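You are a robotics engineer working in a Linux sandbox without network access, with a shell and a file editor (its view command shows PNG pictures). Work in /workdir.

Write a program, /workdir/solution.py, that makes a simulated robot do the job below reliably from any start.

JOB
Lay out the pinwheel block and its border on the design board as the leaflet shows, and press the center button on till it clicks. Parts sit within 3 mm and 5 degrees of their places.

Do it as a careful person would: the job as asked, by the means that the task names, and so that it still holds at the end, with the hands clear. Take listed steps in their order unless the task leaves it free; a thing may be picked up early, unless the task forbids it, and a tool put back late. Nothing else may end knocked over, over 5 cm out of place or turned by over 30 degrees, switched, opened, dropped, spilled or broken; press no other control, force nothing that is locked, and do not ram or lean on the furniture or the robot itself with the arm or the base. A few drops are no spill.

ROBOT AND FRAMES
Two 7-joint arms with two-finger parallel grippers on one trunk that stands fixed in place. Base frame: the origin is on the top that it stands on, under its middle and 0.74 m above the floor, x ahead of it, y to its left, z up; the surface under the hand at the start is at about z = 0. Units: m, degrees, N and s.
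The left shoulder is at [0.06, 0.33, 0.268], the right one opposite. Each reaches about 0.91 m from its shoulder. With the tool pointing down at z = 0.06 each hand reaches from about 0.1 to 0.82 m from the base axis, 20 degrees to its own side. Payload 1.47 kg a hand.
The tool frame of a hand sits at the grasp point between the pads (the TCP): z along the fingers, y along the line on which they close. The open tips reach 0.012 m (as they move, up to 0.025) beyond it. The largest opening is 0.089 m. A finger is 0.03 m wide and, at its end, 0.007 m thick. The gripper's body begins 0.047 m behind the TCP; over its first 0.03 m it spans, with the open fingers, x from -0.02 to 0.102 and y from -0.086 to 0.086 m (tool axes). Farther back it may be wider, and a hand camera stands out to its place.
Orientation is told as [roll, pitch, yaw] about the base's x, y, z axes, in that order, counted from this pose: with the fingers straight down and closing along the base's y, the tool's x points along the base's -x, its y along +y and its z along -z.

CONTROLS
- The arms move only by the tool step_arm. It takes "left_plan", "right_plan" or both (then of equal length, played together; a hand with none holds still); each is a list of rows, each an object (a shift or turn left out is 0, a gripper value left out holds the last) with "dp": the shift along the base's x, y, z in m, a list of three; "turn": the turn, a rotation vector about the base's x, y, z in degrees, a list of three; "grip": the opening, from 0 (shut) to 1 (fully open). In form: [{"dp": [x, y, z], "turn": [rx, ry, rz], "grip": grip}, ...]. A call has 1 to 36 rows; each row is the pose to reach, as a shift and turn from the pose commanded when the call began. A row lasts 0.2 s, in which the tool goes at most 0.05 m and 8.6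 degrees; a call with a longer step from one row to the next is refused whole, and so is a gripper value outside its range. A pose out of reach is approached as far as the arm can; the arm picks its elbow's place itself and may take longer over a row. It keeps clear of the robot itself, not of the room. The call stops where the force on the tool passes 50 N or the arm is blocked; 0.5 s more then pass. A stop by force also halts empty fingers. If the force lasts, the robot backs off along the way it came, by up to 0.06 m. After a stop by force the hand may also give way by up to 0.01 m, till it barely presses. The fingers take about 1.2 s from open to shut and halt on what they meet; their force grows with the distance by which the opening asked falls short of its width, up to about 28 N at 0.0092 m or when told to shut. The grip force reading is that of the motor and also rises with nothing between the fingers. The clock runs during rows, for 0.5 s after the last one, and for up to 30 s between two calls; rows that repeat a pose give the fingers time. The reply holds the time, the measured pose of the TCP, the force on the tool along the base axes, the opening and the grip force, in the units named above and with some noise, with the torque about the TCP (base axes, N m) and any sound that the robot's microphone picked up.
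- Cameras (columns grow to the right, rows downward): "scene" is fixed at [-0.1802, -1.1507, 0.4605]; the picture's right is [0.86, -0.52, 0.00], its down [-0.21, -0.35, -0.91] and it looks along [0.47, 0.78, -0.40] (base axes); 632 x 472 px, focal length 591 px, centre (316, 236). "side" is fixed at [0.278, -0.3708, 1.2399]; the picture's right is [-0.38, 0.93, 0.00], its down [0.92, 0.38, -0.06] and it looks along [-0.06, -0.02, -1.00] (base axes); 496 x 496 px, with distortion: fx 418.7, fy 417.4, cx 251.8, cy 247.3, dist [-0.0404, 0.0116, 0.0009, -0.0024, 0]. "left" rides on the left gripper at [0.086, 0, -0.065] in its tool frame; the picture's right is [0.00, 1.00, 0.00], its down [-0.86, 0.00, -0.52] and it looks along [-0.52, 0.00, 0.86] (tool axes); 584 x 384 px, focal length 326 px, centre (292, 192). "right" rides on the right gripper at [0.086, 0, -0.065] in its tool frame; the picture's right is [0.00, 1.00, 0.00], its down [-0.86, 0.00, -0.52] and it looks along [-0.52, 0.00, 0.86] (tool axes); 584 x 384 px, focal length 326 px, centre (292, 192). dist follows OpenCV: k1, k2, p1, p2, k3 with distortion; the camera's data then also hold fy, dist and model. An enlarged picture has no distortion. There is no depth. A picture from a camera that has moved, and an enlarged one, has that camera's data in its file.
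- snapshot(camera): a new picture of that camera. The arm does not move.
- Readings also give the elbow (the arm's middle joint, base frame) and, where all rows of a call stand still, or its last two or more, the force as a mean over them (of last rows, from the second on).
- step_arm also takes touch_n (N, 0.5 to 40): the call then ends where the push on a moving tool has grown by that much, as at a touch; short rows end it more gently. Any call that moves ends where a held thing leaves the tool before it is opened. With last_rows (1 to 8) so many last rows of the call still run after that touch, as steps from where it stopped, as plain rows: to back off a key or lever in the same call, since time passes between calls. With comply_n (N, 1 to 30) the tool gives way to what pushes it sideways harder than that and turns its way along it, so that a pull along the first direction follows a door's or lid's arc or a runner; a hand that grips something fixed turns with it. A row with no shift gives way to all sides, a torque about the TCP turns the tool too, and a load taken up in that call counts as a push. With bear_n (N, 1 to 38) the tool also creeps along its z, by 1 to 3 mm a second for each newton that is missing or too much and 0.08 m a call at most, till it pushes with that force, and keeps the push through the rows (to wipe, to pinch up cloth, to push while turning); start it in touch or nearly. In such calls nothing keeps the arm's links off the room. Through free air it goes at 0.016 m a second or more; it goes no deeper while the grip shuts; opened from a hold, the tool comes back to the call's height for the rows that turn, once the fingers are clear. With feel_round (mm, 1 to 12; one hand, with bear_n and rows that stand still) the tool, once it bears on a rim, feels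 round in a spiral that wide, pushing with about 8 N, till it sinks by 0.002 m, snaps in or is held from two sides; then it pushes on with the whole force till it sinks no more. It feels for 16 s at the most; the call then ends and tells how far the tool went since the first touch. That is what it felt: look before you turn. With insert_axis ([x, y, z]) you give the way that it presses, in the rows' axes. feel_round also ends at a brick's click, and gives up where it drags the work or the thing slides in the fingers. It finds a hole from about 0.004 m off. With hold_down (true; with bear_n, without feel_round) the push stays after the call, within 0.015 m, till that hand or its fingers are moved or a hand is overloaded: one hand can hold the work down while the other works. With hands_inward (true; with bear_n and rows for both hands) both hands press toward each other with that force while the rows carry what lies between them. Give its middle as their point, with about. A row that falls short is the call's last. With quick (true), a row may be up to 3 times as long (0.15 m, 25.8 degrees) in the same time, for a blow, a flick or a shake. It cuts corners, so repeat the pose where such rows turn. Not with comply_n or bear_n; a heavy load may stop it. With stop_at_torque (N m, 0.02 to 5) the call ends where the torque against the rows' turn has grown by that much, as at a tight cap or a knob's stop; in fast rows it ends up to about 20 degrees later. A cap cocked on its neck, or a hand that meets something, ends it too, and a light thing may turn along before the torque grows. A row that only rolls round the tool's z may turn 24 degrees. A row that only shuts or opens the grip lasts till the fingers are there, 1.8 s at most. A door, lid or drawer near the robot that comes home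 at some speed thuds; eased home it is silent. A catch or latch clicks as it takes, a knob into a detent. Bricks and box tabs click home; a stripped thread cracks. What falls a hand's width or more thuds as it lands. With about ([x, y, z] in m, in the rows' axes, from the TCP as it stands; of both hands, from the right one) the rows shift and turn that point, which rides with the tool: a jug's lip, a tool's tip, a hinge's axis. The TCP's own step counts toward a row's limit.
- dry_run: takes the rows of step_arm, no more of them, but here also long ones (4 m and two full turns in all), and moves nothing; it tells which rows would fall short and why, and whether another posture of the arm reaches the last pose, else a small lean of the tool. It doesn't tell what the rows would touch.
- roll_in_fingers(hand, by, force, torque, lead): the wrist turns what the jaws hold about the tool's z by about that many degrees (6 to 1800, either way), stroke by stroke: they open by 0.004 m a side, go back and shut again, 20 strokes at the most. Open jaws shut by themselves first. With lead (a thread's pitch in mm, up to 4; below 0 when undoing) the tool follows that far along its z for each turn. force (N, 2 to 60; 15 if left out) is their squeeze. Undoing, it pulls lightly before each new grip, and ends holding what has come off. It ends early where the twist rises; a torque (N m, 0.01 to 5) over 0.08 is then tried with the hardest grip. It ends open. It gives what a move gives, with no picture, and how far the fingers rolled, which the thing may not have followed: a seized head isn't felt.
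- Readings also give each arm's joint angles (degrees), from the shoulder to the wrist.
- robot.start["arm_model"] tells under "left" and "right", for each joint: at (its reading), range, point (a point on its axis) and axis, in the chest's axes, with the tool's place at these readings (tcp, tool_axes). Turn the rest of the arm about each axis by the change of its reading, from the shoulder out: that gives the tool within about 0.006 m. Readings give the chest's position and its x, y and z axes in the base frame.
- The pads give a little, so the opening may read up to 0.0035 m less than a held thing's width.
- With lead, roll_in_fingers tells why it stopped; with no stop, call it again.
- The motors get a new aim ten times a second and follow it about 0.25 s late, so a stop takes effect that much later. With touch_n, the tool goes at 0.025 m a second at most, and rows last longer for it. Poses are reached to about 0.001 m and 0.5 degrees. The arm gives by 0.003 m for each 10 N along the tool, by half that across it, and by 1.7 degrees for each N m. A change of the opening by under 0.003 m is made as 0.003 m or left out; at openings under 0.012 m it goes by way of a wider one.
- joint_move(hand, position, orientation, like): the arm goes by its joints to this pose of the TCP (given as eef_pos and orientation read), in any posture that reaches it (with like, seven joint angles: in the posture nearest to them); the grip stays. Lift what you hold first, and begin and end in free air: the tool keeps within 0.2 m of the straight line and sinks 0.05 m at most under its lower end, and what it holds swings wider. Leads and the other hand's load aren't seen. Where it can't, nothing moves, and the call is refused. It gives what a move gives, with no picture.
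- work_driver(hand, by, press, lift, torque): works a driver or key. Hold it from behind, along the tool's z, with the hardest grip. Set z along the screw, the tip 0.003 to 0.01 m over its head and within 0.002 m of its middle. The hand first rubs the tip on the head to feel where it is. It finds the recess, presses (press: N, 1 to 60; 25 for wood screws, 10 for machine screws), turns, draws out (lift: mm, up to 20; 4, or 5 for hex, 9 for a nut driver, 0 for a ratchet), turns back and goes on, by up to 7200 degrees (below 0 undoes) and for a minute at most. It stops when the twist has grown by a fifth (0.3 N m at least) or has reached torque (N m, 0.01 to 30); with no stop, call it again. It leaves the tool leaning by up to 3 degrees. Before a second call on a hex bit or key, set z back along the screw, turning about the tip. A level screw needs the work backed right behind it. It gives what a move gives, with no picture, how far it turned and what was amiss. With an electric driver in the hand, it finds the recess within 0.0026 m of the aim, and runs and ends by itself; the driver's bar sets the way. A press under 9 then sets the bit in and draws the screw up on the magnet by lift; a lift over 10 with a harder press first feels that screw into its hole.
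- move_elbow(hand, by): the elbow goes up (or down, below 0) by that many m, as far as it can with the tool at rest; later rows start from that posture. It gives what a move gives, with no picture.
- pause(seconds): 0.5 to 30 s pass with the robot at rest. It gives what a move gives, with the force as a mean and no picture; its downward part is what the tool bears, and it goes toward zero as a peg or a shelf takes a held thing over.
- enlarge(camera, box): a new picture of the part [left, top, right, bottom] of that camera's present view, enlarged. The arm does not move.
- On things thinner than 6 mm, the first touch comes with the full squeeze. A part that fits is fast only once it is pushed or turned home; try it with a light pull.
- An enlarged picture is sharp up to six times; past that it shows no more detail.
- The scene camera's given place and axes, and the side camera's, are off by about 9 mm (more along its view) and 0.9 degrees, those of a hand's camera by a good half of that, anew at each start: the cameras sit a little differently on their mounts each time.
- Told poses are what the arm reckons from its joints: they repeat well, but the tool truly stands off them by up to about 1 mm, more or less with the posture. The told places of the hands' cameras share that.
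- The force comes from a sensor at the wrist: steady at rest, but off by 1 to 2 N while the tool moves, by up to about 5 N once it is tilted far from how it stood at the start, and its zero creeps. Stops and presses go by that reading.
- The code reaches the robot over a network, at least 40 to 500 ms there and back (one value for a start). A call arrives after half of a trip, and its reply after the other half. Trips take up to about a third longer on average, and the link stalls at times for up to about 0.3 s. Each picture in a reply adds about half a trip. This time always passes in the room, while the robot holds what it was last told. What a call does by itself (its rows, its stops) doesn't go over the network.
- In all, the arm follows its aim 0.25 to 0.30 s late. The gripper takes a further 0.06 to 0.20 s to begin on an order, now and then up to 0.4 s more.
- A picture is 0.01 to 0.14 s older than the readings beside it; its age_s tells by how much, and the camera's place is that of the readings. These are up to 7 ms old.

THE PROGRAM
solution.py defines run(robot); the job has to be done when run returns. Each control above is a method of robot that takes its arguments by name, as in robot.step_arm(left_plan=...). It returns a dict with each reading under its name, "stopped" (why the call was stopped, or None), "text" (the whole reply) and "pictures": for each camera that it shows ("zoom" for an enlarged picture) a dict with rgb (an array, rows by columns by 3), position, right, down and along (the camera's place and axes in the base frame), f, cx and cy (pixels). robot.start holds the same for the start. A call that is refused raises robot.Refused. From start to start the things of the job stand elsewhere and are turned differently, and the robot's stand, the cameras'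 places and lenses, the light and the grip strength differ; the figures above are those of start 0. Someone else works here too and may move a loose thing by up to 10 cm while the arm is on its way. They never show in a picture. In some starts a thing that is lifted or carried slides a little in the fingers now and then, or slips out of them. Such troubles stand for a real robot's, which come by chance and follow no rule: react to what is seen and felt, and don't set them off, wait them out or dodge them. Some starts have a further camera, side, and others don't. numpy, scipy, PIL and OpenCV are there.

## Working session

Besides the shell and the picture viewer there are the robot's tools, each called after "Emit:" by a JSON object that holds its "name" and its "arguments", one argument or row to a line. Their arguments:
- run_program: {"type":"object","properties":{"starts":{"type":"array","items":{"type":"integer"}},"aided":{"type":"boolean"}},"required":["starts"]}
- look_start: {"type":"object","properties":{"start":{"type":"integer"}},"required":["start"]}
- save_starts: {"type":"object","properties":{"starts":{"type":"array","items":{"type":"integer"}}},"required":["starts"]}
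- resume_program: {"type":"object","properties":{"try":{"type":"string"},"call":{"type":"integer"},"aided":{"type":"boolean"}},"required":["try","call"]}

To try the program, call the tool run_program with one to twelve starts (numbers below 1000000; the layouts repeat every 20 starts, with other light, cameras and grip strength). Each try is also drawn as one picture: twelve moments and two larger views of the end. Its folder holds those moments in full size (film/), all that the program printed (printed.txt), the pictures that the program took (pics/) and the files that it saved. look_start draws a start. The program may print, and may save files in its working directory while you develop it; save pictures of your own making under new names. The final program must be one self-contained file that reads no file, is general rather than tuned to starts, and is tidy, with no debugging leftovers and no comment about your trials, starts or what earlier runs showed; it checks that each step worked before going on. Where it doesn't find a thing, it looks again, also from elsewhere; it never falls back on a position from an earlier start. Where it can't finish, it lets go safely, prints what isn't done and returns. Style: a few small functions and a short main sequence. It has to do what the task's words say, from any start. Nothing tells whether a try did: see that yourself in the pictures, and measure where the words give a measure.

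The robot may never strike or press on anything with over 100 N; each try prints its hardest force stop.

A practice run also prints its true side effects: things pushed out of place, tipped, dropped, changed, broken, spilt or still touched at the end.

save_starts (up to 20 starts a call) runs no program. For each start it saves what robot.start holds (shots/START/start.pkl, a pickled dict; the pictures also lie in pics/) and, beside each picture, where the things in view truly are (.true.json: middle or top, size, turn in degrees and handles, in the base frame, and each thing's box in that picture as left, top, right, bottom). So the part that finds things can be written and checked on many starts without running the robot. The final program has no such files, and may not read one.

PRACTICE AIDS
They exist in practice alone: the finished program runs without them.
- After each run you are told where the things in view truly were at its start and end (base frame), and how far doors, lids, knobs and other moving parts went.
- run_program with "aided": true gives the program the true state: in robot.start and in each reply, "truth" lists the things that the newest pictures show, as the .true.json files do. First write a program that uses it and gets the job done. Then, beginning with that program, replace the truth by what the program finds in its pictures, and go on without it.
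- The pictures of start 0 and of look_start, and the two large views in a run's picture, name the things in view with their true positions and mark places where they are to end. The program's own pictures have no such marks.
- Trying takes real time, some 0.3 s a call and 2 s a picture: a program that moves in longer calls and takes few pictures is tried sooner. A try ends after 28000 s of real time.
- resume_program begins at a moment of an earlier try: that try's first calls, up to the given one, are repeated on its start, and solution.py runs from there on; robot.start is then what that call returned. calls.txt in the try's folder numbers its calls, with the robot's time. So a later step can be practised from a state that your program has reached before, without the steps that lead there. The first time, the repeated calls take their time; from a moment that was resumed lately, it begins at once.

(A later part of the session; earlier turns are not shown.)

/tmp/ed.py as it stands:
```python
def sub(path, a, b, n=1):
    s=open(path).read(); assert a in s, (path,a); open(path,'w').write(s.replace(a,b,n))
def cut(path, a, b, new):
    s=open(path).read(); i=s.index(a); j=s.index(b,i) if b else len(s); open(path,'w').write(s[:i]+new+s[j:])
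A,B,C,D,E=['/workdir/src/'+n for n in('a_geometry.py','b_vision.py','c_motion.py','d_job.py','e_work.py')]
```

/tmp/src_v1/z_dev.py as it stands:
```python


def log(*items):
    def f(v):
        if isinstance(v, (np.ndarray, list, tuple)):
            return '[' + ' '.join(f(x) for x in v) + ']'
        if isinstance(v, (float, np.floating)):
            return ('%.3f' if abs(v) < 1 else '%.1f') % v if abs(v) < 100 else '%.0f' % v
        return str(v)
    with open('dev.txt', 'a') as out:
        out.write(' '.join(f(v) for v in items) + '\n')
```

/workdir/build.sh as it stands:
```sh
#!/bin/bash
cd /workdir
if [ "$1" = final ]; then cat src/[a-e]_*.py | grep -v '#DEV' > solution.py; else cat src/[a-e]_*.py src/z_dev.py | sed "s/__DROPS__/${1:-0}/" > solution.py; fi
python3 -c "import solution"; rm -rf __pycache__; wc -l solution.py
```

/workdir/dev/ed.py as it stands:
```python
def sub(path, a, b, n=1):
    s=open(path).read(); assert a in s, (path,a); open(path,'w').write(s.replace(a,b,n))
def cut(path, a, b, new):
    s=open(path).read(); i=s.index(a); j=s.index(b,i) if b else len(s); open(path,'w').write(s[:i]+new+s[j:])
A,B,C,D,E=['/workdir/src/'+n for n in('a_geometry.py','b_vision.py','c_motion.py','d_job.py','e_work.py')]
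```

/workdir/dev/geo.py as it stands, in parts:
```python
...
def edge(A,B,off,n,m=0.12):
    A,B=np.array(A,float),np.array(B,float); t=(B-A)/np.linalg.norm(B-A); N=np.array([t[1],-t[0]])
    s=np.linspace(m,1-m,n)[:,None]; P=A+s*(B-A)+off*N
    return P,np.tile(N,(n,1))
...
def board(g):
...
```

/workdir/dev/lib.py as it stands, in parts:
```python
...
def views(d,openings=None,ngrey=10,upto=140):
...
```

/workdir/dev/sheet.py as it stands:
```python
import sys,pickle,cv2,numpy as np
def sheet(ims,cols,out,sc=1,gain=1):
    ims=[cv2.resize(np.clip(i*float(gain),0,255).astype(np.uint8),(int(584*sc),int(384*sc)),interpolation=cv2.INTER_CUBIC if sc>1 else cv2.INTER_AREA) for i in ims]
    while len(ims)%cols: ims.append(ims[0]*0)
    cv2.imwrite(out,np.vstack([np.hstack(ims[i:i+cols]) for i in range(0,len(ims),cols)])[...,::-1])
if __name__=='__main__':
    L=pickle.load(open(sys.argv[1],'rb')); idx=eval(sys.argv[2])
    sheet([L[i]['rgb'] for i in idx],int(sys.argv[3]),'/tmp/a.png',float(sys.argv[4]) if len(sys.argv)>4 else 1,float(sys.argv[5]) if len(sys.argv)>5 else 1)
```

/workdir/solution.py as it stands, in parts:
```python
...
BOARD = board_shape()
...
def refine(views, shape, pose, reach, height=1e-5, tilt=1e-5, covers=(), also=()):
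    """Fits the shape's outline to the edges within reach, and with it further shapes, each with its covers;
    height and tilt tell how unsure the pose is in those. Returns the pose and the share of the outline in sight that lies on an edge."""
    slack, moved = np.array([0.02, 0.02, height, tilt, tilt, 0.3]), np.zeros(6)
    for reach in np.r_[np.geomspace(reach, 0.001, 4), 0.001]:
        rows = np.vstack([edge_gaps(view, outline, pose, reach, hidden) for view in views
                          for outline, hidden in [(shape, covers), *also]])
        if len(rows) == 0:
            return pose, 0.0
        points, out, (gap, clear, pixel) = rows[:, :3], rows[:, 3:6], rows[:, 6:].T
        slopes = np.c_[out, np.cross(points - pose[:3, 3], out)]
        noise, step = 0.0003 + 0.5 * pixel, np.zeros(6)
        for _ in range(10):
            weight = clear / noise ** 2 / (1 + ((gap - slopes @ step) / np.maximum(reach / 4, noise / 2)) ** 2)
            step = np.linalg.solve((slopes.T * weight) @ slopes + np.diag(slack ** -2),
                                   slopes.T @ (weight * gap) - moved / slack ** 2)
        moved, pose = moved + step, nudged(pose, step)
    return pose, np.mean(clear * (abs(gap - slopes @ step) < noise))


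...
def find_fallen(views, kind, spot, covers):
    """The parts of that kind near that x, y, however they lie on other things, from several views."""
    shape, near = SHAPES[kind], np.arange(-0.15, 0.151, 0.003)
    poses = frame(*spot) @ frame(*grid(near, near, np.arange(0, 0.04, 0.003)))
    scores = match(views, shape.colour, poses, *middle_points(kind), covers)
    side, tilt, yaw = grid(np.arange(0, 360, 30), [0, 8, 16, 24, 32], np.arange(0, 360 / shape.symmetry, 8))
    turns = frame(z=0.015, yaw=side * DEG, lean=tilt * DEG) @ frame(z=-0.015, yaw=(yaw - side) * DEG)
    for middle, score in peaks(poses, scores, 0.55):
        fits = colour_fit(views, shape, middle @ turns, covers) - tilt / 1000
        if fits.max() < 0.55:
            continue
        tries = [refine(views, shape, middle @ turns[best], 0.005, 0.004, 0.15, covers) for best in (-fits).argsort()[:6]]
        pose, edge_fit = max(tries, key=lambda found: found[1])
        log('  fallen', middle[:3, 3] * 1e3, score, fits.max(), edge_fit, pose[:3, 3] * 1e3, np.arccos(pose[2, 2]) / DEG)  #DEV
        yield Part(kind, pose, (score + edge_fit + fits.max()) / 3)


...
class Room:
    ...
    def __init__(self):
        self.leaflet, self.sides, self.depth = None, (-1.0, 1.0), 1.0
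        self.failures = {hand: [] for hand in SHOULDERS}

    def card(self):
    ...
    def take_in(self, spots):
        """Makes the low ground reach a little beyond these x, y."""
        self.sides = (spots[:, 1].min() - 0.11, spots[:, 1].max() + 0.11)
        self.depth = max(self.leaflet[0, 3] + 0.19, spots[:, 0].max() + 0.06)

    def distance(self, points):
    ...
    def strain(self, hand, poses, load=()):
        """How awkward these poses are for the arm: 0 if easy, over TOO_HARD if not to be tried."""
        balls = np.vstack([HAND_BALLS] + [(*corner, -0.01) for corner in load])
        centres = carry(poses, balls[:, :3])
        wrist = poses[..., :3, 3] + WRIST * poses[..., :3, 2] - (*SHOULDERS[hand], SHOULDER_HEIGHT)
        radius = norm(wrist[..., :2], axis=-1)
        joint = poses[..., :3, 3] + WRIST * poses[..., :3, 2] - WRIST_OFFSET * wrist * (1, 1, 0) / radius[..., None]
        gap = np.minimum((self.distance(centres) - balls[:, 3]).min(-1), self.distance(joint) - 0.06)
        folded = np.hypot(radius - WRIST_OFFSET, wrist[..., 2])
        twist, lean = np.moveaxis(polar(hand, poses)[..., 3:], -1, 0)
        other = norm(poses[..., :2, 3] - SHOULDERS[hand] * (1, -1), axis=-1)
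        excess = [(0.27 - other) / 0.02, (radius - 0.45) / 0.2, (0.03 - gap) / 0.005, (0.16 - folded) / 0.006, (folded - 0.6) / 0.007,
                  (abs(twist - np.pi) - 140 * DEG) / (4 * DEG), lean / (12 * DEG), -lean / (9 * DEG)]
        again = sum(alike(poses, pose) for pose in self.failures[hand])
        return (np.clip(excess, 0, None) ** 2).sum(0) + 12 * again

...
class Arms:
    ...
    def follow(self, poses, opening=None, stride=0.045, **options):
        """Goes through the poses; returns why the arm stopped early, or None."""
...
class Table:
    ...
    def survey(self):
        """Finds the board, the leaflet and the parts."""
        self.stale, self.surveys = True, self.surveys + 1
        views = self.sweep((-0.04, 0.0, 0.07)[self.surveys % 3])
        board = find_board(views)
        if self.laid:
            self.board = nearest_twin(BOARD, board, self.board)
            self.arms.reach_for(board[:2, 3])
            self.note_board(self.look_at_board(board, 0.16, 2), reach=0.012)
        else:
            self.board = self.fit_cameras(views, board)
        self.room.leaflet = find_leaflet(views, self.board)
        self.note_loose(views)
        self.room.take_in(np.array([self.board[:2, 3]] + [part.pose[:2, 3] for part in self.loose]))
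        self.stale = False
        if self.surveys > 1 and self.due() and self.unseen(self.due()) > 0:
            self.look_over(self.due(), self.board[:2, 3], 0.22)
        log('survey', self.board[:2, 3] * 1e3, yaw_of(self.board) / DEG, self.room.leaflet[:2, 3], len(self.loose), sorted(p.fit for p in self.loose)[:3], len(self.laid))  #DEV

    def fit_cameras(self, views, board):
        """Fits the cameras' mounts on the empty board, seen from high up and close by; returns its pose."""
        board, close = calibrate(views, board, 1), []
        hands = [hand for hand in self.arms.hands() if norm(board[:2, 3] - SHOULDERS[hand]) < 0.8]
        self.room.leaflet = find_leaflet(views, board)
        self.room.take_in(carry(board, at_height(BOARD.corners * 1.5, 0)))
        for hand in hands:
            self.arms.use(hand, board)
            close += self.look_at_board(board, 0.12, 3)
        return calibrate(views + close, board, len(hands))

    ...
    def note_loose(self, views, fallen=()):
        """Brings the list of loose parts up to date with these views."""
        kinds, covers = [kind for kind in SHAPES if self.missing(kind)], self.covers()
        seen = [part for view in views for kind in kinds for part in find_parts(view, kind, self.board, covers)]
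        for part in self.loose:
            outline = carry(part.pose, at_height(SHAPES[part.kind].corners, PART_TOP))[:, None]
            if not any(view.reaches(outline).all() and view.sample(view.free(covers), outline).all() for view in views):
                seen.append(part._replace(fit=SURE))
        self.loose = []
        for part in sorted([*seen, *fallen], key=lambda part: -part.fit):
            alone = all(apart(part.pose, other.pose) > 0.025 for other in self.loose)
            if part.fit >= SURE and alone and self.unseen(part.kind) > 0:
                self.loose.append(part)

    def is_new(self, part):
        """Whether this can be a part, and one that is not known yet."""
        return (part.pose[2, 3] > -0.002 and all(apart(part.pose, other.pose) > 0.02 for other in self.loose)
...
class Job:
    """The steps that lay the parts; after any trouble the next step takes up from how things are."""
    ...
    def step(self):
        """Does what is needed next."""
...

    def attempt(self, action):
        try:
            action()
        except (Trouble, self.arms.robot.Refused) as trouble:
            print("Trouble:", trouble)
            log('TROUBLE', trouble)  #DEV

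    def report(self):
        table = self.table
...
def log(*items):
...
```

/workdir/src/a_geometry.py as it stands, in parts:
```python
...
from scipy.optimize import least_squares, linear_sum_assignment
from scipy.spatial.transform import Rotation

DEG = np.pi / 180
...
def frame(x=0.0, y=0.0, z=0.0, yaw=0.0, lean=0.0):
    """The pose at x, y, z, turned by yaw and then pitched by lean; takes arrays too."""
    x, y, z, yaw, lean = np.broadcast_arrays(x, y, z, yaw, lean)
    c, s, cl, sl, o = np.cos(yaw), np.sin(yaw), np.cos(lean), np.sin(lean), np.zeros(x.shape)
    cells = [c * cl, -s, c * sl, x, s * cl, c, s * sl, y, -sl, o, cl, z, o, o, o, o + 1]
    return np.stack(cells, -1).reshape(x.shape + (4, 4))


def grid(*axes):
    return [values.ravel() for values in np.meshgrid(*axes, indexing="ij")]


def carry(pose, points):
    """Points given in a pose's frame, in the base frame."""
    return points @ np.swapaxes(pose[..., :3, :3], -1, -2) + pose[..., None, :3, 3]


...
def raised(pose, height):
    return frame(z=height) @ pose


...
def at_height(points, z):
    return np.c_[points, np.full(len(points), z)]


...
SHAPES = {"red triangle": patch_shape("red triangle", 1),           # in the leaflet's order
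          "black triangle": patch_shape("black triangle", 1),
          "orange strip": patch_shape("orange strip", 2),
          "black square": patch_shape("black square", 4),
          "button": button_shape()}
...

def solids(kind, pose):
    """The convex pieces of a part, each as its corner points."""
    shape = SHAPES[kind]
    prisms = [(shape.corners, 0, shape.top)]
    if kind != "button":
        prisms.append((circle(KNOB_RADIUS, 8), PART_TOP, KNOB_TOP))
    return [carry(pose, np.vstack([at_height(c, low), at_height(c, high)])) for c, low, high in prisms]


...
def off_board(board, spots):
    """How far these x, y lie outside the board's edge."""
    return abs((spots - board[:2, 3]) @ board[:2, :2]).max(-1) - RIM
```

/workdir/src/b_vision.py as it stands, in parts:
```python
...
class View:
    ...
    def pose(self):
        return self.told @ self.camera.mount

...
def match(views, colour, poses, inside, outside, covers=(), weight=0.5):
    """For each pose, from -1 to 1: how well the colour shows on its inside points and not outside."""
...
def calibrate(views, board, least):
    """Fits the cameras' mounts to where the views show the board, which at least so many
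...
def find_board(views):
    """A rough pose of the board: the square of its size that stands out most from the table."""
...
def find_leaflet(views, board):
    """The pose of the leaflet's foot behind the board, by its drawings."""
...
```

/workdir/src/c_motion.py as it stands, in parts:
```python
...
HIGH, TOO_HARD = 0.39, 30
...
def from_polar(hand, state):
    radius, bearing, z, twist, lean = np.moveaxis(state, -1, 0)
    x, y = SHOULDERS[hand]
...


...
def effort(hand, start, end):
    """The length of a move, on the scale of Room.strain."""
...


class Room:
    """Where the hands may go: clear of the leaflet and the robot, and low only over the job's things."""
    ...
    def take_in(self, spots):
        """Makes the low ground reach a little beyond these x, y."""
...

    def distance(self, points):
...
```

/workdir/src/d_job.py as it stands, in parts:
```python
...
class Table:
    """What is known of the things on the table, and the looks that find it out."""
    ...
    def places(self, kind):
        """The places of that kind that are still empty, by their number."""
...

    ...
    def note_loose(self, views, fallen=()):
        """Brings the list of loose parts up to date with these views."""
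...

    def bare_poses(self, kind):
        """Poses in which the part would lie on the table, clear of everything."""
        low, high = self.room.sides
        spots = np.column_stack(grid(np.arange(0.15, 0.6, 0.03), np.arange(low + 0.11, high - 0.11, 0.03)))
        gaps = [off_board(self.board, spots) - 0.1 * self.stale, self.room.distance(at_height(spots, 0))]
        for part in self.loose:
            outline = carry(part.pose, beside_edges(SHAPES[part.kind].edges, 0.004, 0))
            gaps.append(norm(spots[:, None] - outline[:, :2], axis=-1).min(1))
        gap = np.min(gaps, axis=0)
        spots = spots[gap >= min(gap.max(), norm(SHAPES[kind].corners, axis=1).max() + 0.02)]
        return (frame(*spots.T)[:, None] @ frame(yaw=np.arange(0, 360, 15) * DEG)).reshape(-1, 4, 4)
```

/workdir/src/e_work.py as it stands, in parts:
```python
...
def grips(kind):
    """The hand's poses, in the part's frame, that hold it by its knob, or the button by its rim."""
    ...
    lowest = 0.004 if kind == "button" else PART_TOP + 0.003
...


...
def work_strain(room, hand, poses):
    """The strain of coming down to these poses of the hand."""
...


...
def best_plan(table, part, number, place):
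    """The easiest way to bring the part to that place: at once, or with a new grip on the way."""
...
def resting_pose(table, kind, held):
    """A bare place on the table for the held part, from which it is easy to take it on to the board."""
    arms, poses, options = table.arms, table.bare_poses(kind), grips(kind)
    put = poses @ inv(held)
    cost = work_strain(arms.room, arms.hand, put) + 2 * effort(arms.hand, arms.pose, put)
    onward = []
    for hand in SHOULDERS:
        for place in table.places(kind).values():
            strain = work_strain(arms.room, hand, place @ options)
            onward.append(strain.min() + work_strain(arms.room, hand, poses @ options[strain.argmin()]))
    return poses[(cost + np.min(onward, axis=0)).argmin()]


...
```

```bash
cd /workdir && cp -r src src_bak_027 && python3 - <<'EOF'
exec(open('/workdir/dev/ed.py').read())
sub(A,"from scipy.spatial.transform import Rotation","from scipy.spatial import KDTree\nfrom scipy.spatial.transform import Rotation")
sub(A,'''def solids(kind, pose):''','''def footprint(kind, pose):
    """Points round a part's foot."""
    shape = SHAPES[kind]
    return carry(pose, at_height(np.vstack([shape.corners, shape.edges[::2, :2]]), 0))


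def solids(kind, pose):''')
cut(D,"    def bare_poses(self, kind):",None,'''    def clearance(self, kind, poses):
        """How far a part of that kind that lay on the table in these poses would be from other things."""
        points = footprint(kind, poses)
        gaps = [off_board(self.board, points[..., :2]) - 0.08 * self.stale, self.room.distance(points)]
        if self.loose:
            others = KDTree(np.vstack([footprint(part.kind, part.pose) for part in self.loose]))
            gaps.append(others.query(points)[0])
        return np.min(gaps, axis=(0, 2))
''')
cut(E,"    arms, poses, options = table.arms, table.bare_poses(kind), grips(kind)","    onward = []",'''    arms, options, (right, left) = table.arms, grips(kind), table.room.sides
    x, y = np.arange(0.15, 0.6, 0.02), np.arange(right + 0.11, left - 0.11, 0.02)
    poses = frame(*grid(x, y, 0, np.arange(0, 360, 15) * DEG))
    cost = work_strain(arms.room, arms.hand, poses @ inv(held))
    reachable = cost <= max(cost.min(), TOO_HARD / 2)
    poses, cost = poses[reachable], cost[reachable]
    gaps = table.clearance(kind, poses)
    cost += ((0.035 - gaps).clip(0) / 0.005) ** 2 + 2 * effort(arms.hand, arms.pose, poses @ inv(held))
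    clear = gaps >= min(gaps.max(), 0.015)
    poses, cost = poses[clear], cost[clear]
''')
EOF
cat > dev/t_rest.py <<'EOF'
exec(open('/workdir/dev/lib.py').read())
import os
class FA: pass
done=set()
for d in sorted(glob.glob('/workdir/runs/02[2-7]_start*')):
    s=int(d.split('start')[-1])%20
    if s in done or not os.path.exists(d+'/open.txt') or len(glob.glob(d+'/pics/*.png'))<40: continue
    done.add(s)
    cams,V=views(d,upto=16); b=calibrate(V[:10],find_board(V[:10]),1)
    arms=FA(); arms.room=Room(); t=Table(arms); t.board=b; arms.room.leaflet=find_leaflet(V[:10],b); t.note_loose(V[:10]); t.stale=False
    arms.room.take_in(np.array([b[:2,3]]+[p.pose[:2,3] for p in t.loose]))
    allp=list(t.loose); out=[]; own=[]; t0=time.time()
    arms.hand='left'; arms.measured=lambda h: from_polar(h,np.array([0.37,0,0.2,np.pi,0]))
    for p in allp:
        if p.kind!='red triangle': continue
        t.loose=allp; t.stale=False
        pl=best_plan(t,p,*list(t.places(p.kind).items())[len(out)//2%4])
        t.loose=[q for q in allp if q is not p]; arms.hand=pl.hand; arms.pose=raised((pl.goal if pl.goal is not None else p.pose)@pl.grip,0.045)
        own.append(int(t.clearance(p.kind,p.pose[None])[0]*1e3))
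        for t.stale in (False,True):
            g=resting_pose(t,p.kind,inv(pl.grip)); t.stale=False
            out.append('%d/%.0f/%d'%(t.clearance(p.kind,g[None])[0]*1e3,work_strain(arms.room,pl.hand,g@pl.grip),off_board(b,g[:2,3])*1e3))
    print(s,len(allp),own,' '.join(out),'%.1fs'%((time.time()-t0)/8),flush=True)
EOF
python3 dev/t_rest.py
```

```text
16 17 [14, 38, 14, 52] 41/0/70 42/0/192 38/0/103 36/0/326 35/0/59 41/0/326 41/0/172 41/0/172 0.4s
4 17 [39, 40, 4, 4] 36/0/85 36/0/317 35/3/70 35/3/278 37/0/86 33/0/257 42/0/63 41/0/356 0.4s
8 17 [19, 27, 19, 40] 39/0/242 39/0/242 40/0/140 35/0/161 36/0/243 36/0/243 35/5/242 35/5/242 0.5s
1 17 [39, 30, 3, 3] 47/0/76 34/0/295 35/8/295 35/8/295 34/0/275 34/0/275 41/0/295 41/0/295 0.4s
2 17 [23, 27, 57, 27] 36/0/325 36/0/325 35/0/86 36/0/146 34/3/53 37/3/326 38/0/66 37/0/367 0.4s
3 17 [26, 26, 48, 69] 34/0/164 34/0/164 37/0/67 36/0/284 42/0/71 36/0/150 43/1/75 33/1/285 0.4s
6 17 [32, 27, 27, 12] 38/0/75 40/0/183 33/0/99 37/0/282 47/1/69 34/1/296 34/8/296 34/8/296 0.5s
9 17 [12, 32, 12, 26] 34/0/90 35/0/210 34/0/103 37/0/161 34/0/82 34/0/213 34/0/67 36/0/213 0.5s
11 16 [40, 18, 29, 40] 35/0/71 42/0/152 34/0/93 35/0/170 39/0/83 33/0/301 32/0/108 34/0/293 0.4s
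12 17 [23, 79, 32, 20] 35/0/80 36/0/316 44/0/314 44/0/314 37/0/97 39/0/316 35/0/316 35/0/316 0.5s
13 17 [19, 19, 2, 2] 36/0/175 36/0/175 35/0/280 35/0/280 38/0/261 38/0/261 37/0/256 37/0/256 0.4s
14 17 [23, 2, 2, 23] 38/0/145 34/0/147 34/0/61 38/0/315 36/1/317 36/1/317 35/0/61 35/0/297 0.3s
17 17 [36, 20, 40, 44] 34/0/62 20/0/314 37/0/73 22/0/170 30/6/168 30/6/168 33/0/288 33/0/288 0.2s
18 17 [35, 37, 1, 1] 35/0/70 40/0/177 41/0/71 34/0/338 34/0/90 36/0/374 34/0/67 35/0/375 0.3s
19 17 [27, 22, 25, 28] 35/0/80 36/0/196 34/1/211 34/1/211 41/0/127 42/0/171 36/5/211 36/5/211 0.3s
```

```bash
cd /workdir && ./build.sh 0.2 && cat >> solution.py <<'EOF'


_sink = Job.sink
def _soft(self, target):
    if self.held.kind != "button":
        return _sink(self, target)
    self.arms.follow([raised(target, 0.004)], stride=0.002)
    return 0.003
Job.sink = _soft
EOF
python3 -c "import solution"; rm -rf __pycache__
```

```text
1307 solution.py
```

Emit:
{"name": "run_program", "arguments": {
  "starts": [19,10,15],
  "aided": true
}}

```text
start 19: the program ran to its end; ended at 1307 s after 796 calls; force stops 0; side effects: none; picture: runs/028_start19/film.png
truly, at the start (base frame, m): design board middle [0.317, 0.071, 0.014], turned -83.0 degrees; red triangle patch middle [0.207, 0.289, 0.012], turned -112.0 degrees; red triangle patch middle [0.239, 0.332, 0.012], turned 88.0 degrees; red triangle patch middle [0.362, 0.322, 0.012], turned -90.0 degrees; red triangle patch middle [0.423, 0.325, 0.012], turned 103.0 degrees; black triangle patch middle [0.286, -0.14, 0.012], turned -87.0 degrees; black triangle patch middle [0.102, -0.159, 0.012], turned -16.0 degrees; black triangle patch middle [0.434, -0.154, 0.012], turned -81.0 degrees; black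 triangle patch middle [0.587, -0.279, 0.012], turned 40.0 degrees; orange border strip middle [0.171, 0.415, 0.012], turned -88.0 degrees; orange border strip middle [0.551, 0.495, 0.012], turned -26.0 degrees; orange border strip middle [0.296, -0.258, 0.012], turned -113.0 degrees; orange border strip middle [0.223, -0.364, 0.012], turned 93.0 degrees; black corner square middle [0.32, 0.494, 0.012], turned -177.0 degrees; black corner square middle [0.231, 0.534, 0.012], turned 166.0 degrees; black corner square middle [0.554, -0.168, 0.012], turned 125.0 degrees
truly, at the end (base frame, m): design board middle [0.317, 0.071, 0.014], turned -83.0 degrees; red triangle patch middle [0.282, 0.029, 0.021], turned -173.0 degrees; red triangle patch middle [0.353, 0.112, 0.021], turned 7.0 degrees; red triangle patch middle [0.359, 0.035, 0.021], turned -83.0 degrees; red triangle patch middle [0.275, 0.107, 0.021], turned 97.0 degrees; black triangle patch middle [0.362, 0.038, 0.021], turned -83.0 degrees; black triangle patch middle [0.284, 0.027, 0.021], turned -173.0 degrees; black triangle patch middle [0.35, 0.116, 0.021], turned 7.0 degrees; black triangle patch middle [0.273, 0.104, 0.021], turned 97.0 degrees; orange border strip middle [0.305, 0.171, 0.021], turned -83.0 degrees; orange border strip middle [0.418, 0.083, 0.021], turned 7.0 degrees; orange border strip middle [0.216, 0.059, 0.021], turned -173.0 degrees; orange border strip middle [0.329, -0.029, 0.021], turned 97.0 degrees; black corner square middle [0.205, 0.16, 0.021], turned 97.0 degrees; black corner square middle [0.407, 0.183, 0.021], turned -173.0 degrees; black corner square middle [0.43, -0.018, 0.021], turned 97.0 degrees
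Trouble: dev drop
Trouble: the red triangle does not go into its place
Trouble: the orange strip slid in the fingers
Done: all parts sit in their places and the button clicked.

start 10: the program ran to its end; ended at 797 s after 539 calls; force stops 0; side effects: none; picture: runs/028_start10/film.png
truly, at the start (base frame, m): design board middle [0.367, 0.01, 0.014], turned -85.0 degrees; red triangle patch middle [0.108, 0.194, 0.012], turned 116.0 degrees; red triangle patch middle [0.319, 0.236, 0.012], turned 97.0 degrees; red triangle patch middle [0.441, 0.231, 0.012], turned -63.0 degrees; red triangle patch middle [0.459, 0.269, 0.012], turned 78.0 degrees; black triangle patch middle [0.285, -0.223, 0.012], turned -105.0 degrees; black triangle patch middle [0.131, -0.203, 0.012], turned -150.0 degrees; black triangle patch middle [0.439, -0.22, 0.012], turned -107.0 degrees; black triangle patch middle [0.404, -0.25, 0.012], turned 87.0 degrees; orange border strip middle [0.296, 0.363, 0.012], turned -89.0 degrees; orange border strip middle [0.308, 0.439, 0.012], turned -94.0 degrees; orange border strip middle [0.268, -0.331, 0.012], turned -99.0 degrees; orange border strip middle [0.308, -0.412, 0.012], turned -86.0 degrees; black corner square middle [0.421, 0.516, 0.012], turned 103.0 degrees; black corner square middle [0.475, 0.393, 0.012], turned -118.0 degrees; black corner square middle [0.436, -0.342, 0.012], turned 2.0 degrees
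truly, at the end (base frame, m): design board middle [0.367, 0.01, 0.014], turned -85.0 degrees; red triangle patch middle [0.33, -0.031, 0.021], turned -175.0 degrees; red triangle patch middle [0.327, 0.047, 0.021], turned 94.0 degrees; red triangle patch middle [0.408, -0.028, 0.021], turned -85.0 degrees; red triangle patch middle [0.404, 0.05, 0.021], turned 4.0 degrees; black triangle patch middle [0.402, 0.054, 0.021], turned 4.0 degrees; black triangle patch middle [0.333, -0.034, 0.021], turned -175.0 degrees; black triangle patch middle [0.411, -0.025, 0.021], turned -86.0 degrees; black triangle patch middle [0.324, 0.044, 0.021], turned 95.0 degrees; orange border strip middle [0.359, 0.11, 0.021], turned -85.0 degrees; orange border strip middle [0.266, 0.001, 0.021], turned -176.0 degrees; orange border strip middle [0.469, 0.018, 0.021], turned -175.0 degrees; orange border strip middle [0.375, -0.092, 0.021], turned -85.0 degrees; black corner square middle [0.258, 0.102, 0.021], turned 95.0 degrees; black corner square middle [0.46, 0.118, 0.021], turned -175.0 degrees; black corner square middle [0.274, -0.099, 0.021], turned 4.0 degrees
Trouble: dev drop
Trouble: dev drop
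Trouble: the button slid in the fingers
Done: all parts sit in their places and the button clicked.

start 15: the program ran to its end; ended at 1081 s after 777 calls; force stops 0; side effects: none; picture: runs/028_start15/film.png
truly, at the start (base frame, m): design board middle [0.316, -0.001, 0.014], turned -91.0 degrees; red triangle patch middle [0.25, 0.251, 0.012], turned -83.0 degrees; red triangle patch middle [0.322, 0.263, 0.012], turned 90.0 degrees; red triangle patch middle [0.431, 0.229, 0.012], turned -102.0 degrees; red triangle patch middle [0.428, 0.263, 0.012], turned 96.0 degrees; black triangle patch middle [0.284, -0.208, 0.012], turned -74.0 degrees; black triangle patch middle [0.232, -0.241, 0.012], turned 91.0 degrees; black triangle patch middle [0.524, -0.204, 0.012], turned 39.0 degrees; black triangle patch middle [0.402, -0.221, 0.012], turned 79.0 degrees; orange border strip middle [0.332, 0.349, 0.012], turned -95.0 degrees; orange border strip middle [0.241, 0.496, 0.012], turned -99.0 degrees; orange border strip middle [0.229, -0.329, 0.012], turned -90.0 degrees; orange border strip middle [0.265, -0.411, 0.012], turned -92.0 degrees; black corner square middle [0.572, 0.417, 0.012], turned 7.0 degrees; black corner square middle [0.467, 0.442, 0.012], turned 141.0 degrees; black corner square middle [0.435, -0.336, 0.012], turned -108.0 degrees
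truly, at the end (base frame, m): design board middle [0.316, -0.001, 0.014], turned -90.0 degrees; red triangle patch middle [0.276, -0.038, 0.021], turned 180.0 degrees; red triangle patch middle [0.358, 0.036, 0.021], turned 0.0 degrees; red triangle patch middle [0.354, -0.042, 0.021], turned -91.0 degrees; red triangle patch middle [0.279, 0.04, 0.021], turned 89.0 degrees; black triangle patch middle [0.356, -0.039, 0.021], turned -90.0 degrees; black triangle patch middle [0.276, 0.037, 0.021], turned 90.0 degrees; black triangle patch middle [0.354, 0.039, 0.021], turned -1.0 degrees; black triangle patch middle [0.279, -0.041, 0.021], turned 179.0 degrees; orange border strip middle [0.418, -0.002, 0.021], turned 179.0 degrees; orange border strip middle [0.317, 0.101, 0.021], turned -90.0 degrees; orange border strip middle [0.315, -0.102, 0.021], turned -90.0 degrees; orange border strip middle [0.215, 0.0, 0.021], turned 0.0 degrees; black corner square middle [0.419, 0.099, 0.021], turned 0.0 degrees; black corner square middle [0.216, 0.101, 0.021], turned 90.0 degrees; black corner square middle [0.214, -0.101, 0.021], turned -90.0 degrees
Trouble: the part slipped out of the fingers
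Trouble: the black triangle slid in the fingers
Trouble: dev drop
Trouble: dev drop
Trouble: dev drop
Trouble: dev drop
Trouble: the fingers missed the black square
Trouble: dev drop
Done: all parts sit in their places and the button clicked.
```

```bash
cd /workdir; f(){ grep -v -e "^chest" -e "joints allow" -e "changed by as much" $1 | cut -c1-170; }; for s in 19 10 15; do echo == $s; f runs/028_start$s/dev.txt | grep -A200 " button 0 " | grep -v -e " sits [rbo][elr]" -e "  J " | tail -22; done; echo; f runs/028_start19/dev.txt | grep -B75 -A25 "does not go" | grep -v "  J "
```

```text
== 19
138  sight [-0.08 -0.05] 0.53 1.0 0.65 0.95 None
138   board [1.8 1.5] 0.10 0.67
139   board [0.20 0.01] 0.08 0.70
139  sits button 0 0.46 0.55
142   board [-0.38 0.10] -0.15 0.72
142   board [-0.10 -0.70] -0.05 0.58
142   board [0.08 0.33] -0.15 0.64
142  sits button 0 0.79 0.62
144   board [0.34 -0.09] -0.05 0.70
144   board [-0.65 -0.93] -0.22 0.55
144   EXTRA {'heard': 'snap'}
144  press 15 [-0.24 0.83 3.1] [-0.50 0.90 0.00] True
147   board [0.26 0.46] 0.23 0.65
147   board [0.51 0.76] 0.24 0.63
147   board [0.79 0.21] 0.23 0.68
149   board [-0.46 -0.16] -0.01 0.78
149   board [-0.99 -1.3] -0.08 0.61
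149  sits button 0 1.3 0.68
151   board [1.0 0.60] -0.05 0.57
151   board [1.2 0.30] -0.11 0.52
151   swing right None [-2.2 0.48 -0.50 10.2 -7.6 -5.8] [-78 -19 -1 109 0 90 120] 1307
151 END Done: all parts sit in their places and the button clicked. 1307
== 10
 96  sight [-2.0 -0.09] 0.14 1.0 -0.77 1.0 None
 96 TROUBLE the button slid in the fingers
 96  aside [0.17 0.01] 1.9
 96 button 0 right 0.20 [0.17 0.01 0.00] [0.35 71.9 153 -0.00] [0.46 47.7 197 -0.00] 726
 97  look [1.3 0.48] 1.0
 98  held [0.91 -1.0] -0.00 1.0 [-0.06 1.1 -28.3] 27.6 None
 99  sight [-0.06 0.13] 0.08 0.99 1.3 0.98 None
 99   board [-0.48 -0.43] -0.10 0.88
100   board [0.22 0.04] 0.06 0.88
100  sits button 0 1.1 0.96
103   board [-0.00 0.16] -0.06 0.78
103   board [0.02 0.61] -0.10 0.72
103   board [0.22 0.79] -0.00 0.74
103  sits button 0 1.1 0.90
103   EXTRA {'heard': 'snap'}
103  press 15 [-0.22 0.47 1.5] [-0.40 0.10 0.70] True
106   board [0.16 -0.33] -0.05 0.77
106   board [-0.25 -0.78] -0.05 0.79
106   board [-0.17 -0.54] -0.06 0.79
106  sits button 0 0.25 0.93
106   swing right None [-1.0 0.28 -0.10 -1.7 -1.8 1.2] [-78 -19 -1 110 0 89 99] 797
106 END Done: all parts sit in their places and the button clicked. 797
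== 15
129   fallen [264 -88.7 12.0] 0.58 0.66 0.34 [254 -85.7 11.0] 41.0
129 button 0 right 8.4 [0.28 0.00 0.02] [0.40 55.9 214 1.4] 990
129  aside [0.29 -0.19] -0.20
129 button 0 right 0.19 [0.29 -0.19 0.00] [0.27 30.9 224 -0.00] [0.42 51.9 188 0.00] 1014
130  look [1.8 0.48] 1.0
131  held [0.74 0.25] -0.00 1.0 [-0.47 0.66 -28.2] 27.2 None
132  sight [-0.01 0.02] -0.29 1.0 1.2 1.0 None
132   board [-0.55 0.06] -0.16 0.80
133   board [-0.04 0.14] 0.15 0.78
133  sits button 0 1.0 0.72
136   board [0.20 -0.31] -0.03 0.75
136   board [0.45 0.14] -0.07 0.70
136   board [0.54 -0.50] -0.02 0.71
136  sits button 0 0.85 0.64
136   EXTRA {'heard': 'snap'}
136  press 15 [0.44 0.48 1.6] [-0.60 -0.30 0.20] True
139   board [-0.12 -0.15] -0.02 0.64
139   board [-0.31 0.76] -0.01 0.79
139   board [-0.24 0.33] 0.01 0.71
139  sits button 0 0.89 0.69
139   swing right None [-0.35 0.08 0.20 0.00 0.00 0.72] [-77 -19 -1 110 0 89 103] 1081
139 END Done: all parts sit in their places and the button clicked. 1081

 26  held [-0.29 0.53] 0.04 0.97 [0.07 0.65 -36.5] 14.8 [11.4 10.3 -24.5 270 [70.0 74.0 23.0]]
 27  sight [-0.02 0.05] 0.01 0.94 0.04 0.94 [11.4 10.1 -25.5 270 [70.0 74.0 23.0]]
 27   board [-0.22 -0.22] -0.03 0.95
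 27  sink [0.49 -0.73 -0.70] -0.30
 28   board [0.21 -0.00] 0.04 0.96
 28  sits red triangle 3 0.90 0.97
 28 red triangle 0 left 3.5 [0.25 0.34 -0.00] [0.19 3.8 175 -8.0] [0.38 -37.2 134 -8.0] 248
 29  look [0.18 -0.19] 0.99
 30  held [-0.09 0.22] -0.04 0.89 [-1.3 -0.09 -38.1] 14.8 [12.1 10.3 -27.8 270 [70.0 74.0 23.0]]
 31  sight [-0.01 -0.02] -0.08 0.79 -0.23 0.79 [12.3 10.4 -28.4 270 [70.0 74.0 23.0]]
 31   board [-0.10 -0.61] -0.05 0.93
 31  sink [0.20 0.00 -0.25] -0.10
 32   board [0.11 0.52] 0.04 0.92
 32  sits red triangle 0 0.35 0.88
 32 red triangle 2 left 11.3 [0.19 0.28 -0.00] [0.15 -19.1 177 -21.0] [0.37 -54.9 152 -21.0] 281
 33  look [-0.08 -0.02] 1.0
 34  held [-0.15 0.41] 0.01 0.90 [-5.2 0.00 -40.1] 14.8 [-13.1 -10.3 -24.2 89.8 [70.0 74.0 23.0]]
 35  sight [-0.04 0.07] 0.03 0.91 -0.01 0.91 [-13.0 -9.8 -24.3 89.9 [70.0 74.0 23.0]]
 35   board [-0.17 0.01] 0.01 0.87
 35  sink [0.25 0.51 4.7] 0.20
 35  sink [0.35 0.41 4.5] -0.30
 36  sight [0.04 0.05] 0.87 0.91 0.52 0.91 [-13.1 -10.2 -25.0 89.9 [70.0 74.0 23.0]]
 36   board [0.23 -0.15] 0.00 0.87
 36  sink [0.27 -0.47 4.1] -0.50
 36  sink [0.27 -0.67 4.0] 0.00
 37  sight [0.29 -0.01] 1.1 0.91 0.75 0.91 [-13.5 -10.0 -24.3 89.9 [70.0 74.0 23.0]]
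 37   board [0.06 0.44] 0.03 0.85
 37  sink [0.12 -0.03 3.9] -0.30
 37  sink [-0.28 -0.33 3.1] 0.00
 37  sink [-0.28 -0.33 3.1] 0.00
 38  sight [0.12 0.10] 3.0 0.81 2.6 0.87 [-13.1 -10.8 -24.4 89.4 [70.0 74.0 23.0]]
 38   board [0.18 -0.47] -0.03 0.89
 38  sink [-0.00 0.49 6.1] -0.40
 38  sink [0.40 0.09 3.3] -0.50
 38  sink [0.40 -0.21 2.8] -0.20
 38  sink [0.40 -0.21 2.8] 0.20
 39  sight [0.23 0.12] 3.5 0.80 2.4 0.87 [-13.4 -10.6 -24.5 91.2 [70.0 74.0 23.0]]
 39   board [-0.34 -0.00] -0.06 0.88
 39  sink [0.52 0.11 4.6] 0.00
 39  sink [0.52 0.01 4.4] -0.50
 40  sight [0.56 0.01] 2.4 0.87 0.98 0.89 [-13.6 -10.9 -24.4 91.7 [70.0 74.0 23.0]]
 40   board [-0.10 0.15] -0.01 0.87
 40  sink [0.52 -0.60 4.2] -0.30
 40  sink [0.22 0.10 3.8] 0.20
 41  sight [0.53 0.05] 1.7 0.91 0.35 0.91 [-13.1 -10.6 -24.1 91.8 [70.0 74.0 23.0]]
 41   board [-0.00 0.04] 0.01 0.89
 41  sink [0.23 -0.92 4.3] -0.20
 41  sink [0.03 -0.82 4.0] 0.20
 42  sight [0.55 0.06] 2.0 0.89 0.66 0.89 [-13.3 -10.7 -24.3 91.4 [70.0 74.0 23.0]]
 42   board [-0.11 -0.03] -0.01 0.90
 42  sink [0.09 -0.03 3.3] -0.10
 42  sink [0.09 -0.53 2.1] -0.30
 42  sink [0.29 -0.63 2.4] 1.0
 43  sight [0.30 0.19] 4.6 0.83 2.5 0.85 [-13.1 -10.4 -24.7 91.9 [70.0 74.0 23.0]]
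 43   board [-0.06 -0.01] 0.01 0.88
 43  sink [-0.46 0.06 6.4] -0.20
 43  sink [-0.46 0.36 4.6] -0.50
 43  sink [-0.36 0.46 4.4] -0.20
 44  sight [0.57 0.19] 2.3 0.89 0.62 0.91 [-13.3 -10.3 -24.1 91.9 [70.0 74.0 23.0]]
 44   board [0.29 0.02] -0.01 0.85
 44  sink [0.68 -0.30 3.2] 0.20
 44  sink [0.58 -0.30 3.2] 0.20
 45  sight [0.55 0.21] 2.3 0.89 0.48 0.89 [-12.6 -10.6 -24.9 92.4 [70.0 74.0 23.0]]
 45   board [-0.13 -0.10] 0.00 0.88
 45  sink [0.21 0.02 3.5] 0.00
 45  sink [0.31 -0.08 3.5] 0.10
 46  sight [0.58 0.21] 2.2 0.89 0.29 0.89 [-12.6 -11.3 -24.1 91.6 [70.0 74.0 23.0]]
 46   board [-0.08 -0.01] 0.01 0.88
 46  sink [0.23 -0.04 3.7] 0.10
 46  sink [0.13 -0.14 3.7] 0.50
 46 TROUBLE the red triangle does not go into its place
 46  aside [0.31 0.38] -0.35
 46   swing left None [0.17 1.0 -0.10 -5.2 0.00 0.00] [-29 -19 -1 109 0 89 -30] 449
 51   swing left None [1.3 -0.38 0.10 -0.13 -2.5 -0.83] [-75 -19 -3 110 0 89 -126] 480
 51   swing right None [0.67 -0.00 0.00 -1.7 0.00 -1.7] [-31 -19 0 110 0 89 -30] 484
 58   board [-4.1 -1.4] 0.77 0.93
 58   board [-4.2 -1.9] 0.77 0.82
 58 survey [319 72.3] 6.8 [0.50 0.17] 14 [0.79 0.82 0.86] 3
 58 red triangle 2 left 1.1 [0.31 0.38 -0.00] [0.25 10.9 199 0.00] [0.36 -53.8 271 0.00] 523
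 58   swing right None [0.75 -0.32 0.00 -1.7 -0.39 1.1] [-77 -19 -2 110 0 89 -2] 534
 58   swing left None [-0.37 0.68 0.40 -2.4 0.63 -0.99] [-12 -19 1 109 0 89 18] 539
```

```bash
cd /workdir && python3 - <<'EOF'
import glob,re,collections
rows=[]
for f in sorted(glob.glob('runs/02[3-8]_start*/dev.txt')):
    cur=None
    for l in open(f):
        m=re.match(r'\s*\d+ (red triangle|black triangle|orange strip|black square|button) \d (left|right) \S+ \[.*?\] \[(.*?)\] (\[(.*?)\])?',l)
        if m:
            cur=dict(f=f,kind=m[1],hand=m[2],lean=float(m[3].split()[3]),n=0,ok=False,r=float(m[5].split()[0]) if m[5] else 0); rows.append(cur)
        elif cur and ' sight ' in l: cur['n']+=1
        elif cur and ' sits ' in l: cur['ok']=True
rows=[r for r in rows if r['n']]
for key in (lambda r:r['kind'],lambda r:round(r['lean']/7)*7,lambda r:r['hand']):
    g=collections.defaultdict(list)
    for r in rows: g[key(r)].append(r['n'])
    for k in sorted(g): print(k,len(g[k]),sorted(collections.Counter(g[k]).items()))
    print()
EOF
awk 'length>120 && !/#DEV/ {print FILENAME": "FNR": "length}' src/[a-e]_*.py
```

```text
black square 66 [(1, 43), (2, 12), (3, 1), (4, 3), (5, 3), (6, 2), (8, 1), (9, 1)]
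black triangle 70 [(1, 63), (2, 4), (4, 1), (5, 2)]
button 18 [(1, 16), (3, 1), (5, 1)]
orange strip 70 [(1, 57), (2, 9), (3, 1), (5, 2), (6, 1)]
red triangle 70 [(1, 63), (2, 4), (4, 1), (5, 1), (12, 1)]

-21 10 [(1, 8), (6, 1), (12, 1)]
-14 10 [(1, 7), (2, 1), (5, 1), (6, 1)]
-7 17 [(1, 16), (2, 1)]
0 208 [(1, 170), (2, 21), (3, 3), (4, 4), (5, 7), (6, 1), (8, 1), (9, 1)]
7 24 [(1, 19), (2, 4), (4, 1)]
14 15 [(1, 12), (2, 2), (5, 1)]
21 10 [(1, 10)]

left 116 [(1, 92), (2, 12), (3, 2), (4, 3), (5, 2), (6, 2), (8, 1), (9, 1), (12, 1)]
right 178 [(1, 150), (2, 17), (3, 1), (4, 2), (5, 7), (6, 1)]

src/b_vision.py: 133: 137
src/b_vision.py: 273: 122
src/c_motion.py: 84: 134
```

```bash
cd /workdir && python3 - <<'EOF'
import glob,re,collections,numpy as np
def circle(r,n):
    a=(np.arange(n)+.5)*2*np.pi/n; return r*np.c_[np.cos(a),np.sin(a)]
T=np.vstack([np.zeros((2,2)),circle(.9,4),circle(1.8,6)])
rows=[]
for f in sorted(glob.glob('runs/02[3-8]_start*/dev.txt')):
    cur=None
    for l in open(f):
        m=re.match(r'\s*(\d+) (red triangle|black triangle|orange strip|black square|button) (\d) (left|right) \S+ \[.*?\] \[(.*?)\] (\[(.*?)\])?',l)
        if m:
            g=[float(x) for x in m[7].split()] if m[7] else None
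            cur=dict(f=f[5:16],pic=m[1],kind=m[2],num=m[3],hand=m[4],g=g,n=0,fit=[],sinks=[],yaw=[]); rows.append(cur)
        elif cur and ' sight ' in l: cur['n']+=1; cur['sinks'].append([]); cur['yaw'].append(l.split(']')[1].split()[0])
        elif cur and '  board ' in l and cur['n']>len(cur['fit']): cur['fit'].append(l.split()[-1])
        elif cur and ' sink ' in l and cur['sinks']: cur['sinks'][-1]=[float(x) for x in l.split('[')[1].split(']')[0].split()]
for r in rows:
    if r['n']>=3:
        yaw=np.radians(r['g'][1]+r['g'][2]); o=T[r['n']-1]+r['sinks'][-1][:2]; R=np.array([[np.cos(yaw),np.sin(yaw)],[-np.sin(yaw),np.cos(yaw)]])
        print(r['f'],r['pic'],r['kind'],r['num'],r['hand'],r['g'],'n',r['n'],'base',o.round(1),'hand',(R@o).round(1),'z',[s[2] for s in r['sinks'] if s],'fit',r['fit'][0],'yaw',r['yaw'][-1])
EOF
```

```text
024_start22 75 black square 0 left [0.44, -30.5, 316.0, 0.0] n 4 base [-0.6 -0.1] hand [-0.1 -0.6] z [2.7, 2.5, 3.8, -0.49] fit 0.82 yaw -0.30
024_start22 93 button 0 right [0.44, 49.6, 236.0, -0.0] n 3 base [-0.6  0.6] hand [-0.7 -0.4] z [7.4, 7.7, 0.38] fit 0.73 yaw -0.92
024_start23 92 black square 0 left [0.48, -38.6, 236.0, -0.0] n 9 base [-1.1  1.7] hand [ 0.6 -2. ] z [3.6, 5.0, 4.8, 3.0, 4.9, 4.9, 4.1, 3.0, 0.09] fit 0.58 yaw 0.15
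024_start23 122 black square 3 right [0.42, 22.3, 55.1, 0.0] n 5 base [-0.6 -0.9] hand [-1.   0.4] z [3.5, 3.3, 3.7, 4.5, -0.32] fit 0.67 yaw 0.07
024_start31 80 black square 1 left [0.45, -72.5, 153.0, -0.0] n 8 base [0.5 1.2] hand [ 1.3 -0.3] z [3.1, 3.1, 2.9, 2.7, 3.5, 3.6, 4.2, -0.14] fit 0.85 yaw 0.07
027_start32 65 orange strip 1 left [0.34, -35.1, 318.0, -0.0] n 3 base [1.2 0.6] hand [-0.3  1.3] z [3.2, 3.0, 0.49] fit 0.69 yaw -0.49
027_start34 36 black triangle 2 right [0.39, 47.8, 213.0, 0.0] n 5 base [ 0.2 -0.4] hand [0.3 0.2] z [3.1, 3.2, 7.6, 6.6, 0.32] fit 0.94 yaw -0.28
027_start34 88 black square 1 left [0.29, -52.9, 269.0, 0.0] n 5 base [-1.2 -0.6] hand [ 1.3 -0.2] z [2.9, 2.7, 3.6, 1.5, -1.1] fit 0.78 yaw 3.3
027_start37 63 black square 0 left [0.4, -40.9, 272.0, -0.0] n 6 base [ 1.9 -0.6] hand [-0.7  1.9] z [4.1, 3.5, 3.9, 3.7, 3.5, -0.15] fit 0.72 yaw -0.01
027_start38 39 black triangle 2 right [0.41, 44.2, 104.0, -0.0] n 4 base [-0.4  0.5] hand [ 0.6 -0.2] z [2.7, 3.7, 4.6, -0.16] fit 0.90 yaw 0.14
027_start38 98 black square 3 right [0.47, 28.2, 45.0, -15.0] n 6 base [ 0.6 -1.5] hand [-1.3 -1. ] z [4.5, 4.5, 3.6, 7.0, 3.5, 0.54] fit 0.62 yaw 0.50
027_start39 42 red triangle 2 left [0.35, -54.6, 212.0, 15.0] n 5 base [-0.7 -0.5] hand [0.4 0.7] z [2.4, 2.8, 2.0, 1.5, 1.4] fit 0.96 yaw -0.30
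027_start39 79 orange strip 3 right [0.41, 47.2, 125.0, -15.0] n 5 base [-0.7 -0.4] hand [0.6 0.5] z [4.0, 3.8, 4.0, 3.9, -0.05] fit 0.75 yaw -0.22Traceback (most recent call last):
  File "<stdin>", line 18, in <module>
ValueError: operands could not be broadcast together with shapes (2,) (0,) 
```

```bash
cd /workdir && python3 - <<'EOF'
exec(open('/workdir/dev/ed.py').read())
sub(C,'''        self.leaflet, self.sides, self.depth = None, (-1.0, 1.0), 1.0
''','''        self.leaflet, self.sides, self.depth = None, (-1.0, 1.0), 1.0
        self.spots = np.zeros((0, 2))       # where things of the job have been seen
''')
sub(C,'''        """Makes the low ground reach a little beyond these x, y."""
        self.sides = (spots[:, 1].min() - 0.11, spots[:, 1].max() + 0.11)
        self.depth = max(self.leaflet[0, 3] + 0.19, spots[:, 0].max() + 0.06)
''','''        """Makes the low ground reach a little beyond these x, y too."""
        self.spots = np.vstack([self.spots, *spots])
        x, y = self.spots.T
        self.sides = (y.min() - 0.11, y.max() + 0.11)
        self.depth = max(self.leaflet[0, 3] + 0.19, x.max() + 0.06)
''')
sub(D,'''        self.room.take_in(np.array([self.board[:2, 3]] + [part.pose[:2, 3] for part in self.loose]))
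''','')
sub(D,"self.room.take_in(carry(board, at_height(BOARD.corners * 1.5, 0)))","self.room.take_in(carry(board, at_height(BOARD.corners * 1.5, 0))[:, :2])")
sub(D,'''                self.loose.append(part)

    def is_new''','''                self.loose.append(part)
        self.room.take_in([part.pose[:2, 3] for part in self.loose])

    def is_new''')
sub(C,'''        excess = [(0.27 - other) / 0.02, (radius - 0.45) / 0.2, (0.03 - gap) / 0.005, (0.16 - folded) / 0.006, (folded - 0.6) / 0.007,
                  (abs(twist - np.pi) - 140 * DEG) / (4 * DEG), lean / (12 * DEG), -lean / (9 * DEG)]
''','''        excess = [(0.03 - gap) / 0.005, (0.27 - other) / 0.02,
                  (radius - 0.45) / 0.2, (0.16 - folded) / 0.006, (folded - 0.6) / 0.007,
                  (abs(twist - np.pi) - 140 * DEG) / (4 * DEG), lean / (12 * DEG), -lean / (9 * DEG)]
''')
sub(B,'''    """Fits the shape's outline to the edges within reach, and with it further shapes, each with its covers;
    height and tilt tell how unsure the pose is in those. Returns the pose and the share of the outline in sight that lies on an edge."""
''','''    """Fits the shape's outline to the edges within reach, and with it further shapes, each with its covers;
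    height and tilt tell how unsure the pose is in those. Returns the pose and the share of the outline
    in sight that lies on an edge."""
''')
sub(B,'''        tries = [refine(views, shape, middle @ turns[best], 0.005, 0.004, 0.15, covers) for best in (-fits).argsort()[:6]]
        pose, edge_fit = max(tries, key=lambda found: found[1])
''','''        guesses = middle @ turns[(-fits).argsort()[:6]]
        refined = [refine(views, shape, guess, 0.005, 0.004, 0.15, covers) for guess in guesses]
        pose, edge_fit = max(refined, key=lambda found: found[1])
''')
sub(E,'''    def attempt(self, action):
        try:
            action()
        except (Trouble, self.arms.robot.Refused) as trouble:
            print("Trouble:", trouble)
            log('TROUBLE', trouble)  #DEV
''','''    def attempt(self, action):
        """Carries out the action; whatever goes wrong in it is told, and left to the next step."""
        try:
            action()
        except Exception as trouble:
            print(type(trouble).__name__ + ":", trouble)
            log('TROUBLE', trouble, '' if isinstance(trouble, Trouble) else __import__('traceback').format_exc())  #DEV
''')
EOF
./build.sh final; python3 -m pyflakes solution.py 2>&1 | head; grep -n -E "log\(|dev_|Spy|DEV|open\(" solution.py; awk 'length>120' solution.py
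python3 - <<'EOF'
import ast,re
s=open('/workdir/solution.py').read(); t=ast.parse(s)
names=set()
for n in ast.walk(t):
    if isinstance(n,(ast.FunctionDef,ast.ClassDef)): names.add(n.name)
    if isinstance(n,ast.Name) and isinstance(n.ctx,ast.Store): names.add(n.id)
    if isinstance(n,ast.Attribute) and isinstance(n.ctx,ast.Store): names.add(n.attr)
    if isinstance(n,ast.alias): names.add(n.asname or n.name)
print([n for n in names if len(re.findall(r'\b'+n+r'\b',s))<2])
print(sorted(((n.end_lineno-n.lineno+1,n.name) for n in ast.walk(t) if isinstance(n,ast.FunctionDef)),reverse=True)[:10])
EOF
```

```text
1231 solution.py
python3.13: No module named pyflakes
232:        red, blue = np.log(pixels[:, 0] / pixels[:, 1]), np.log(pixels[:, 1] / pixels[:, 2])
288:            red, yellow = np.log(r / g), np.log(g / b)
['run', 'PIN_TOP']
[(29, 'edge_gaps'), (25, 'take'), (24, 'calibrate'), (19, 'refine'), (18, 'step'), (18, 'resting_pose'), (18, 'find_leaflet'), (17, 'best_plan'), (16, 'survey'), (16, 'strain')]
```

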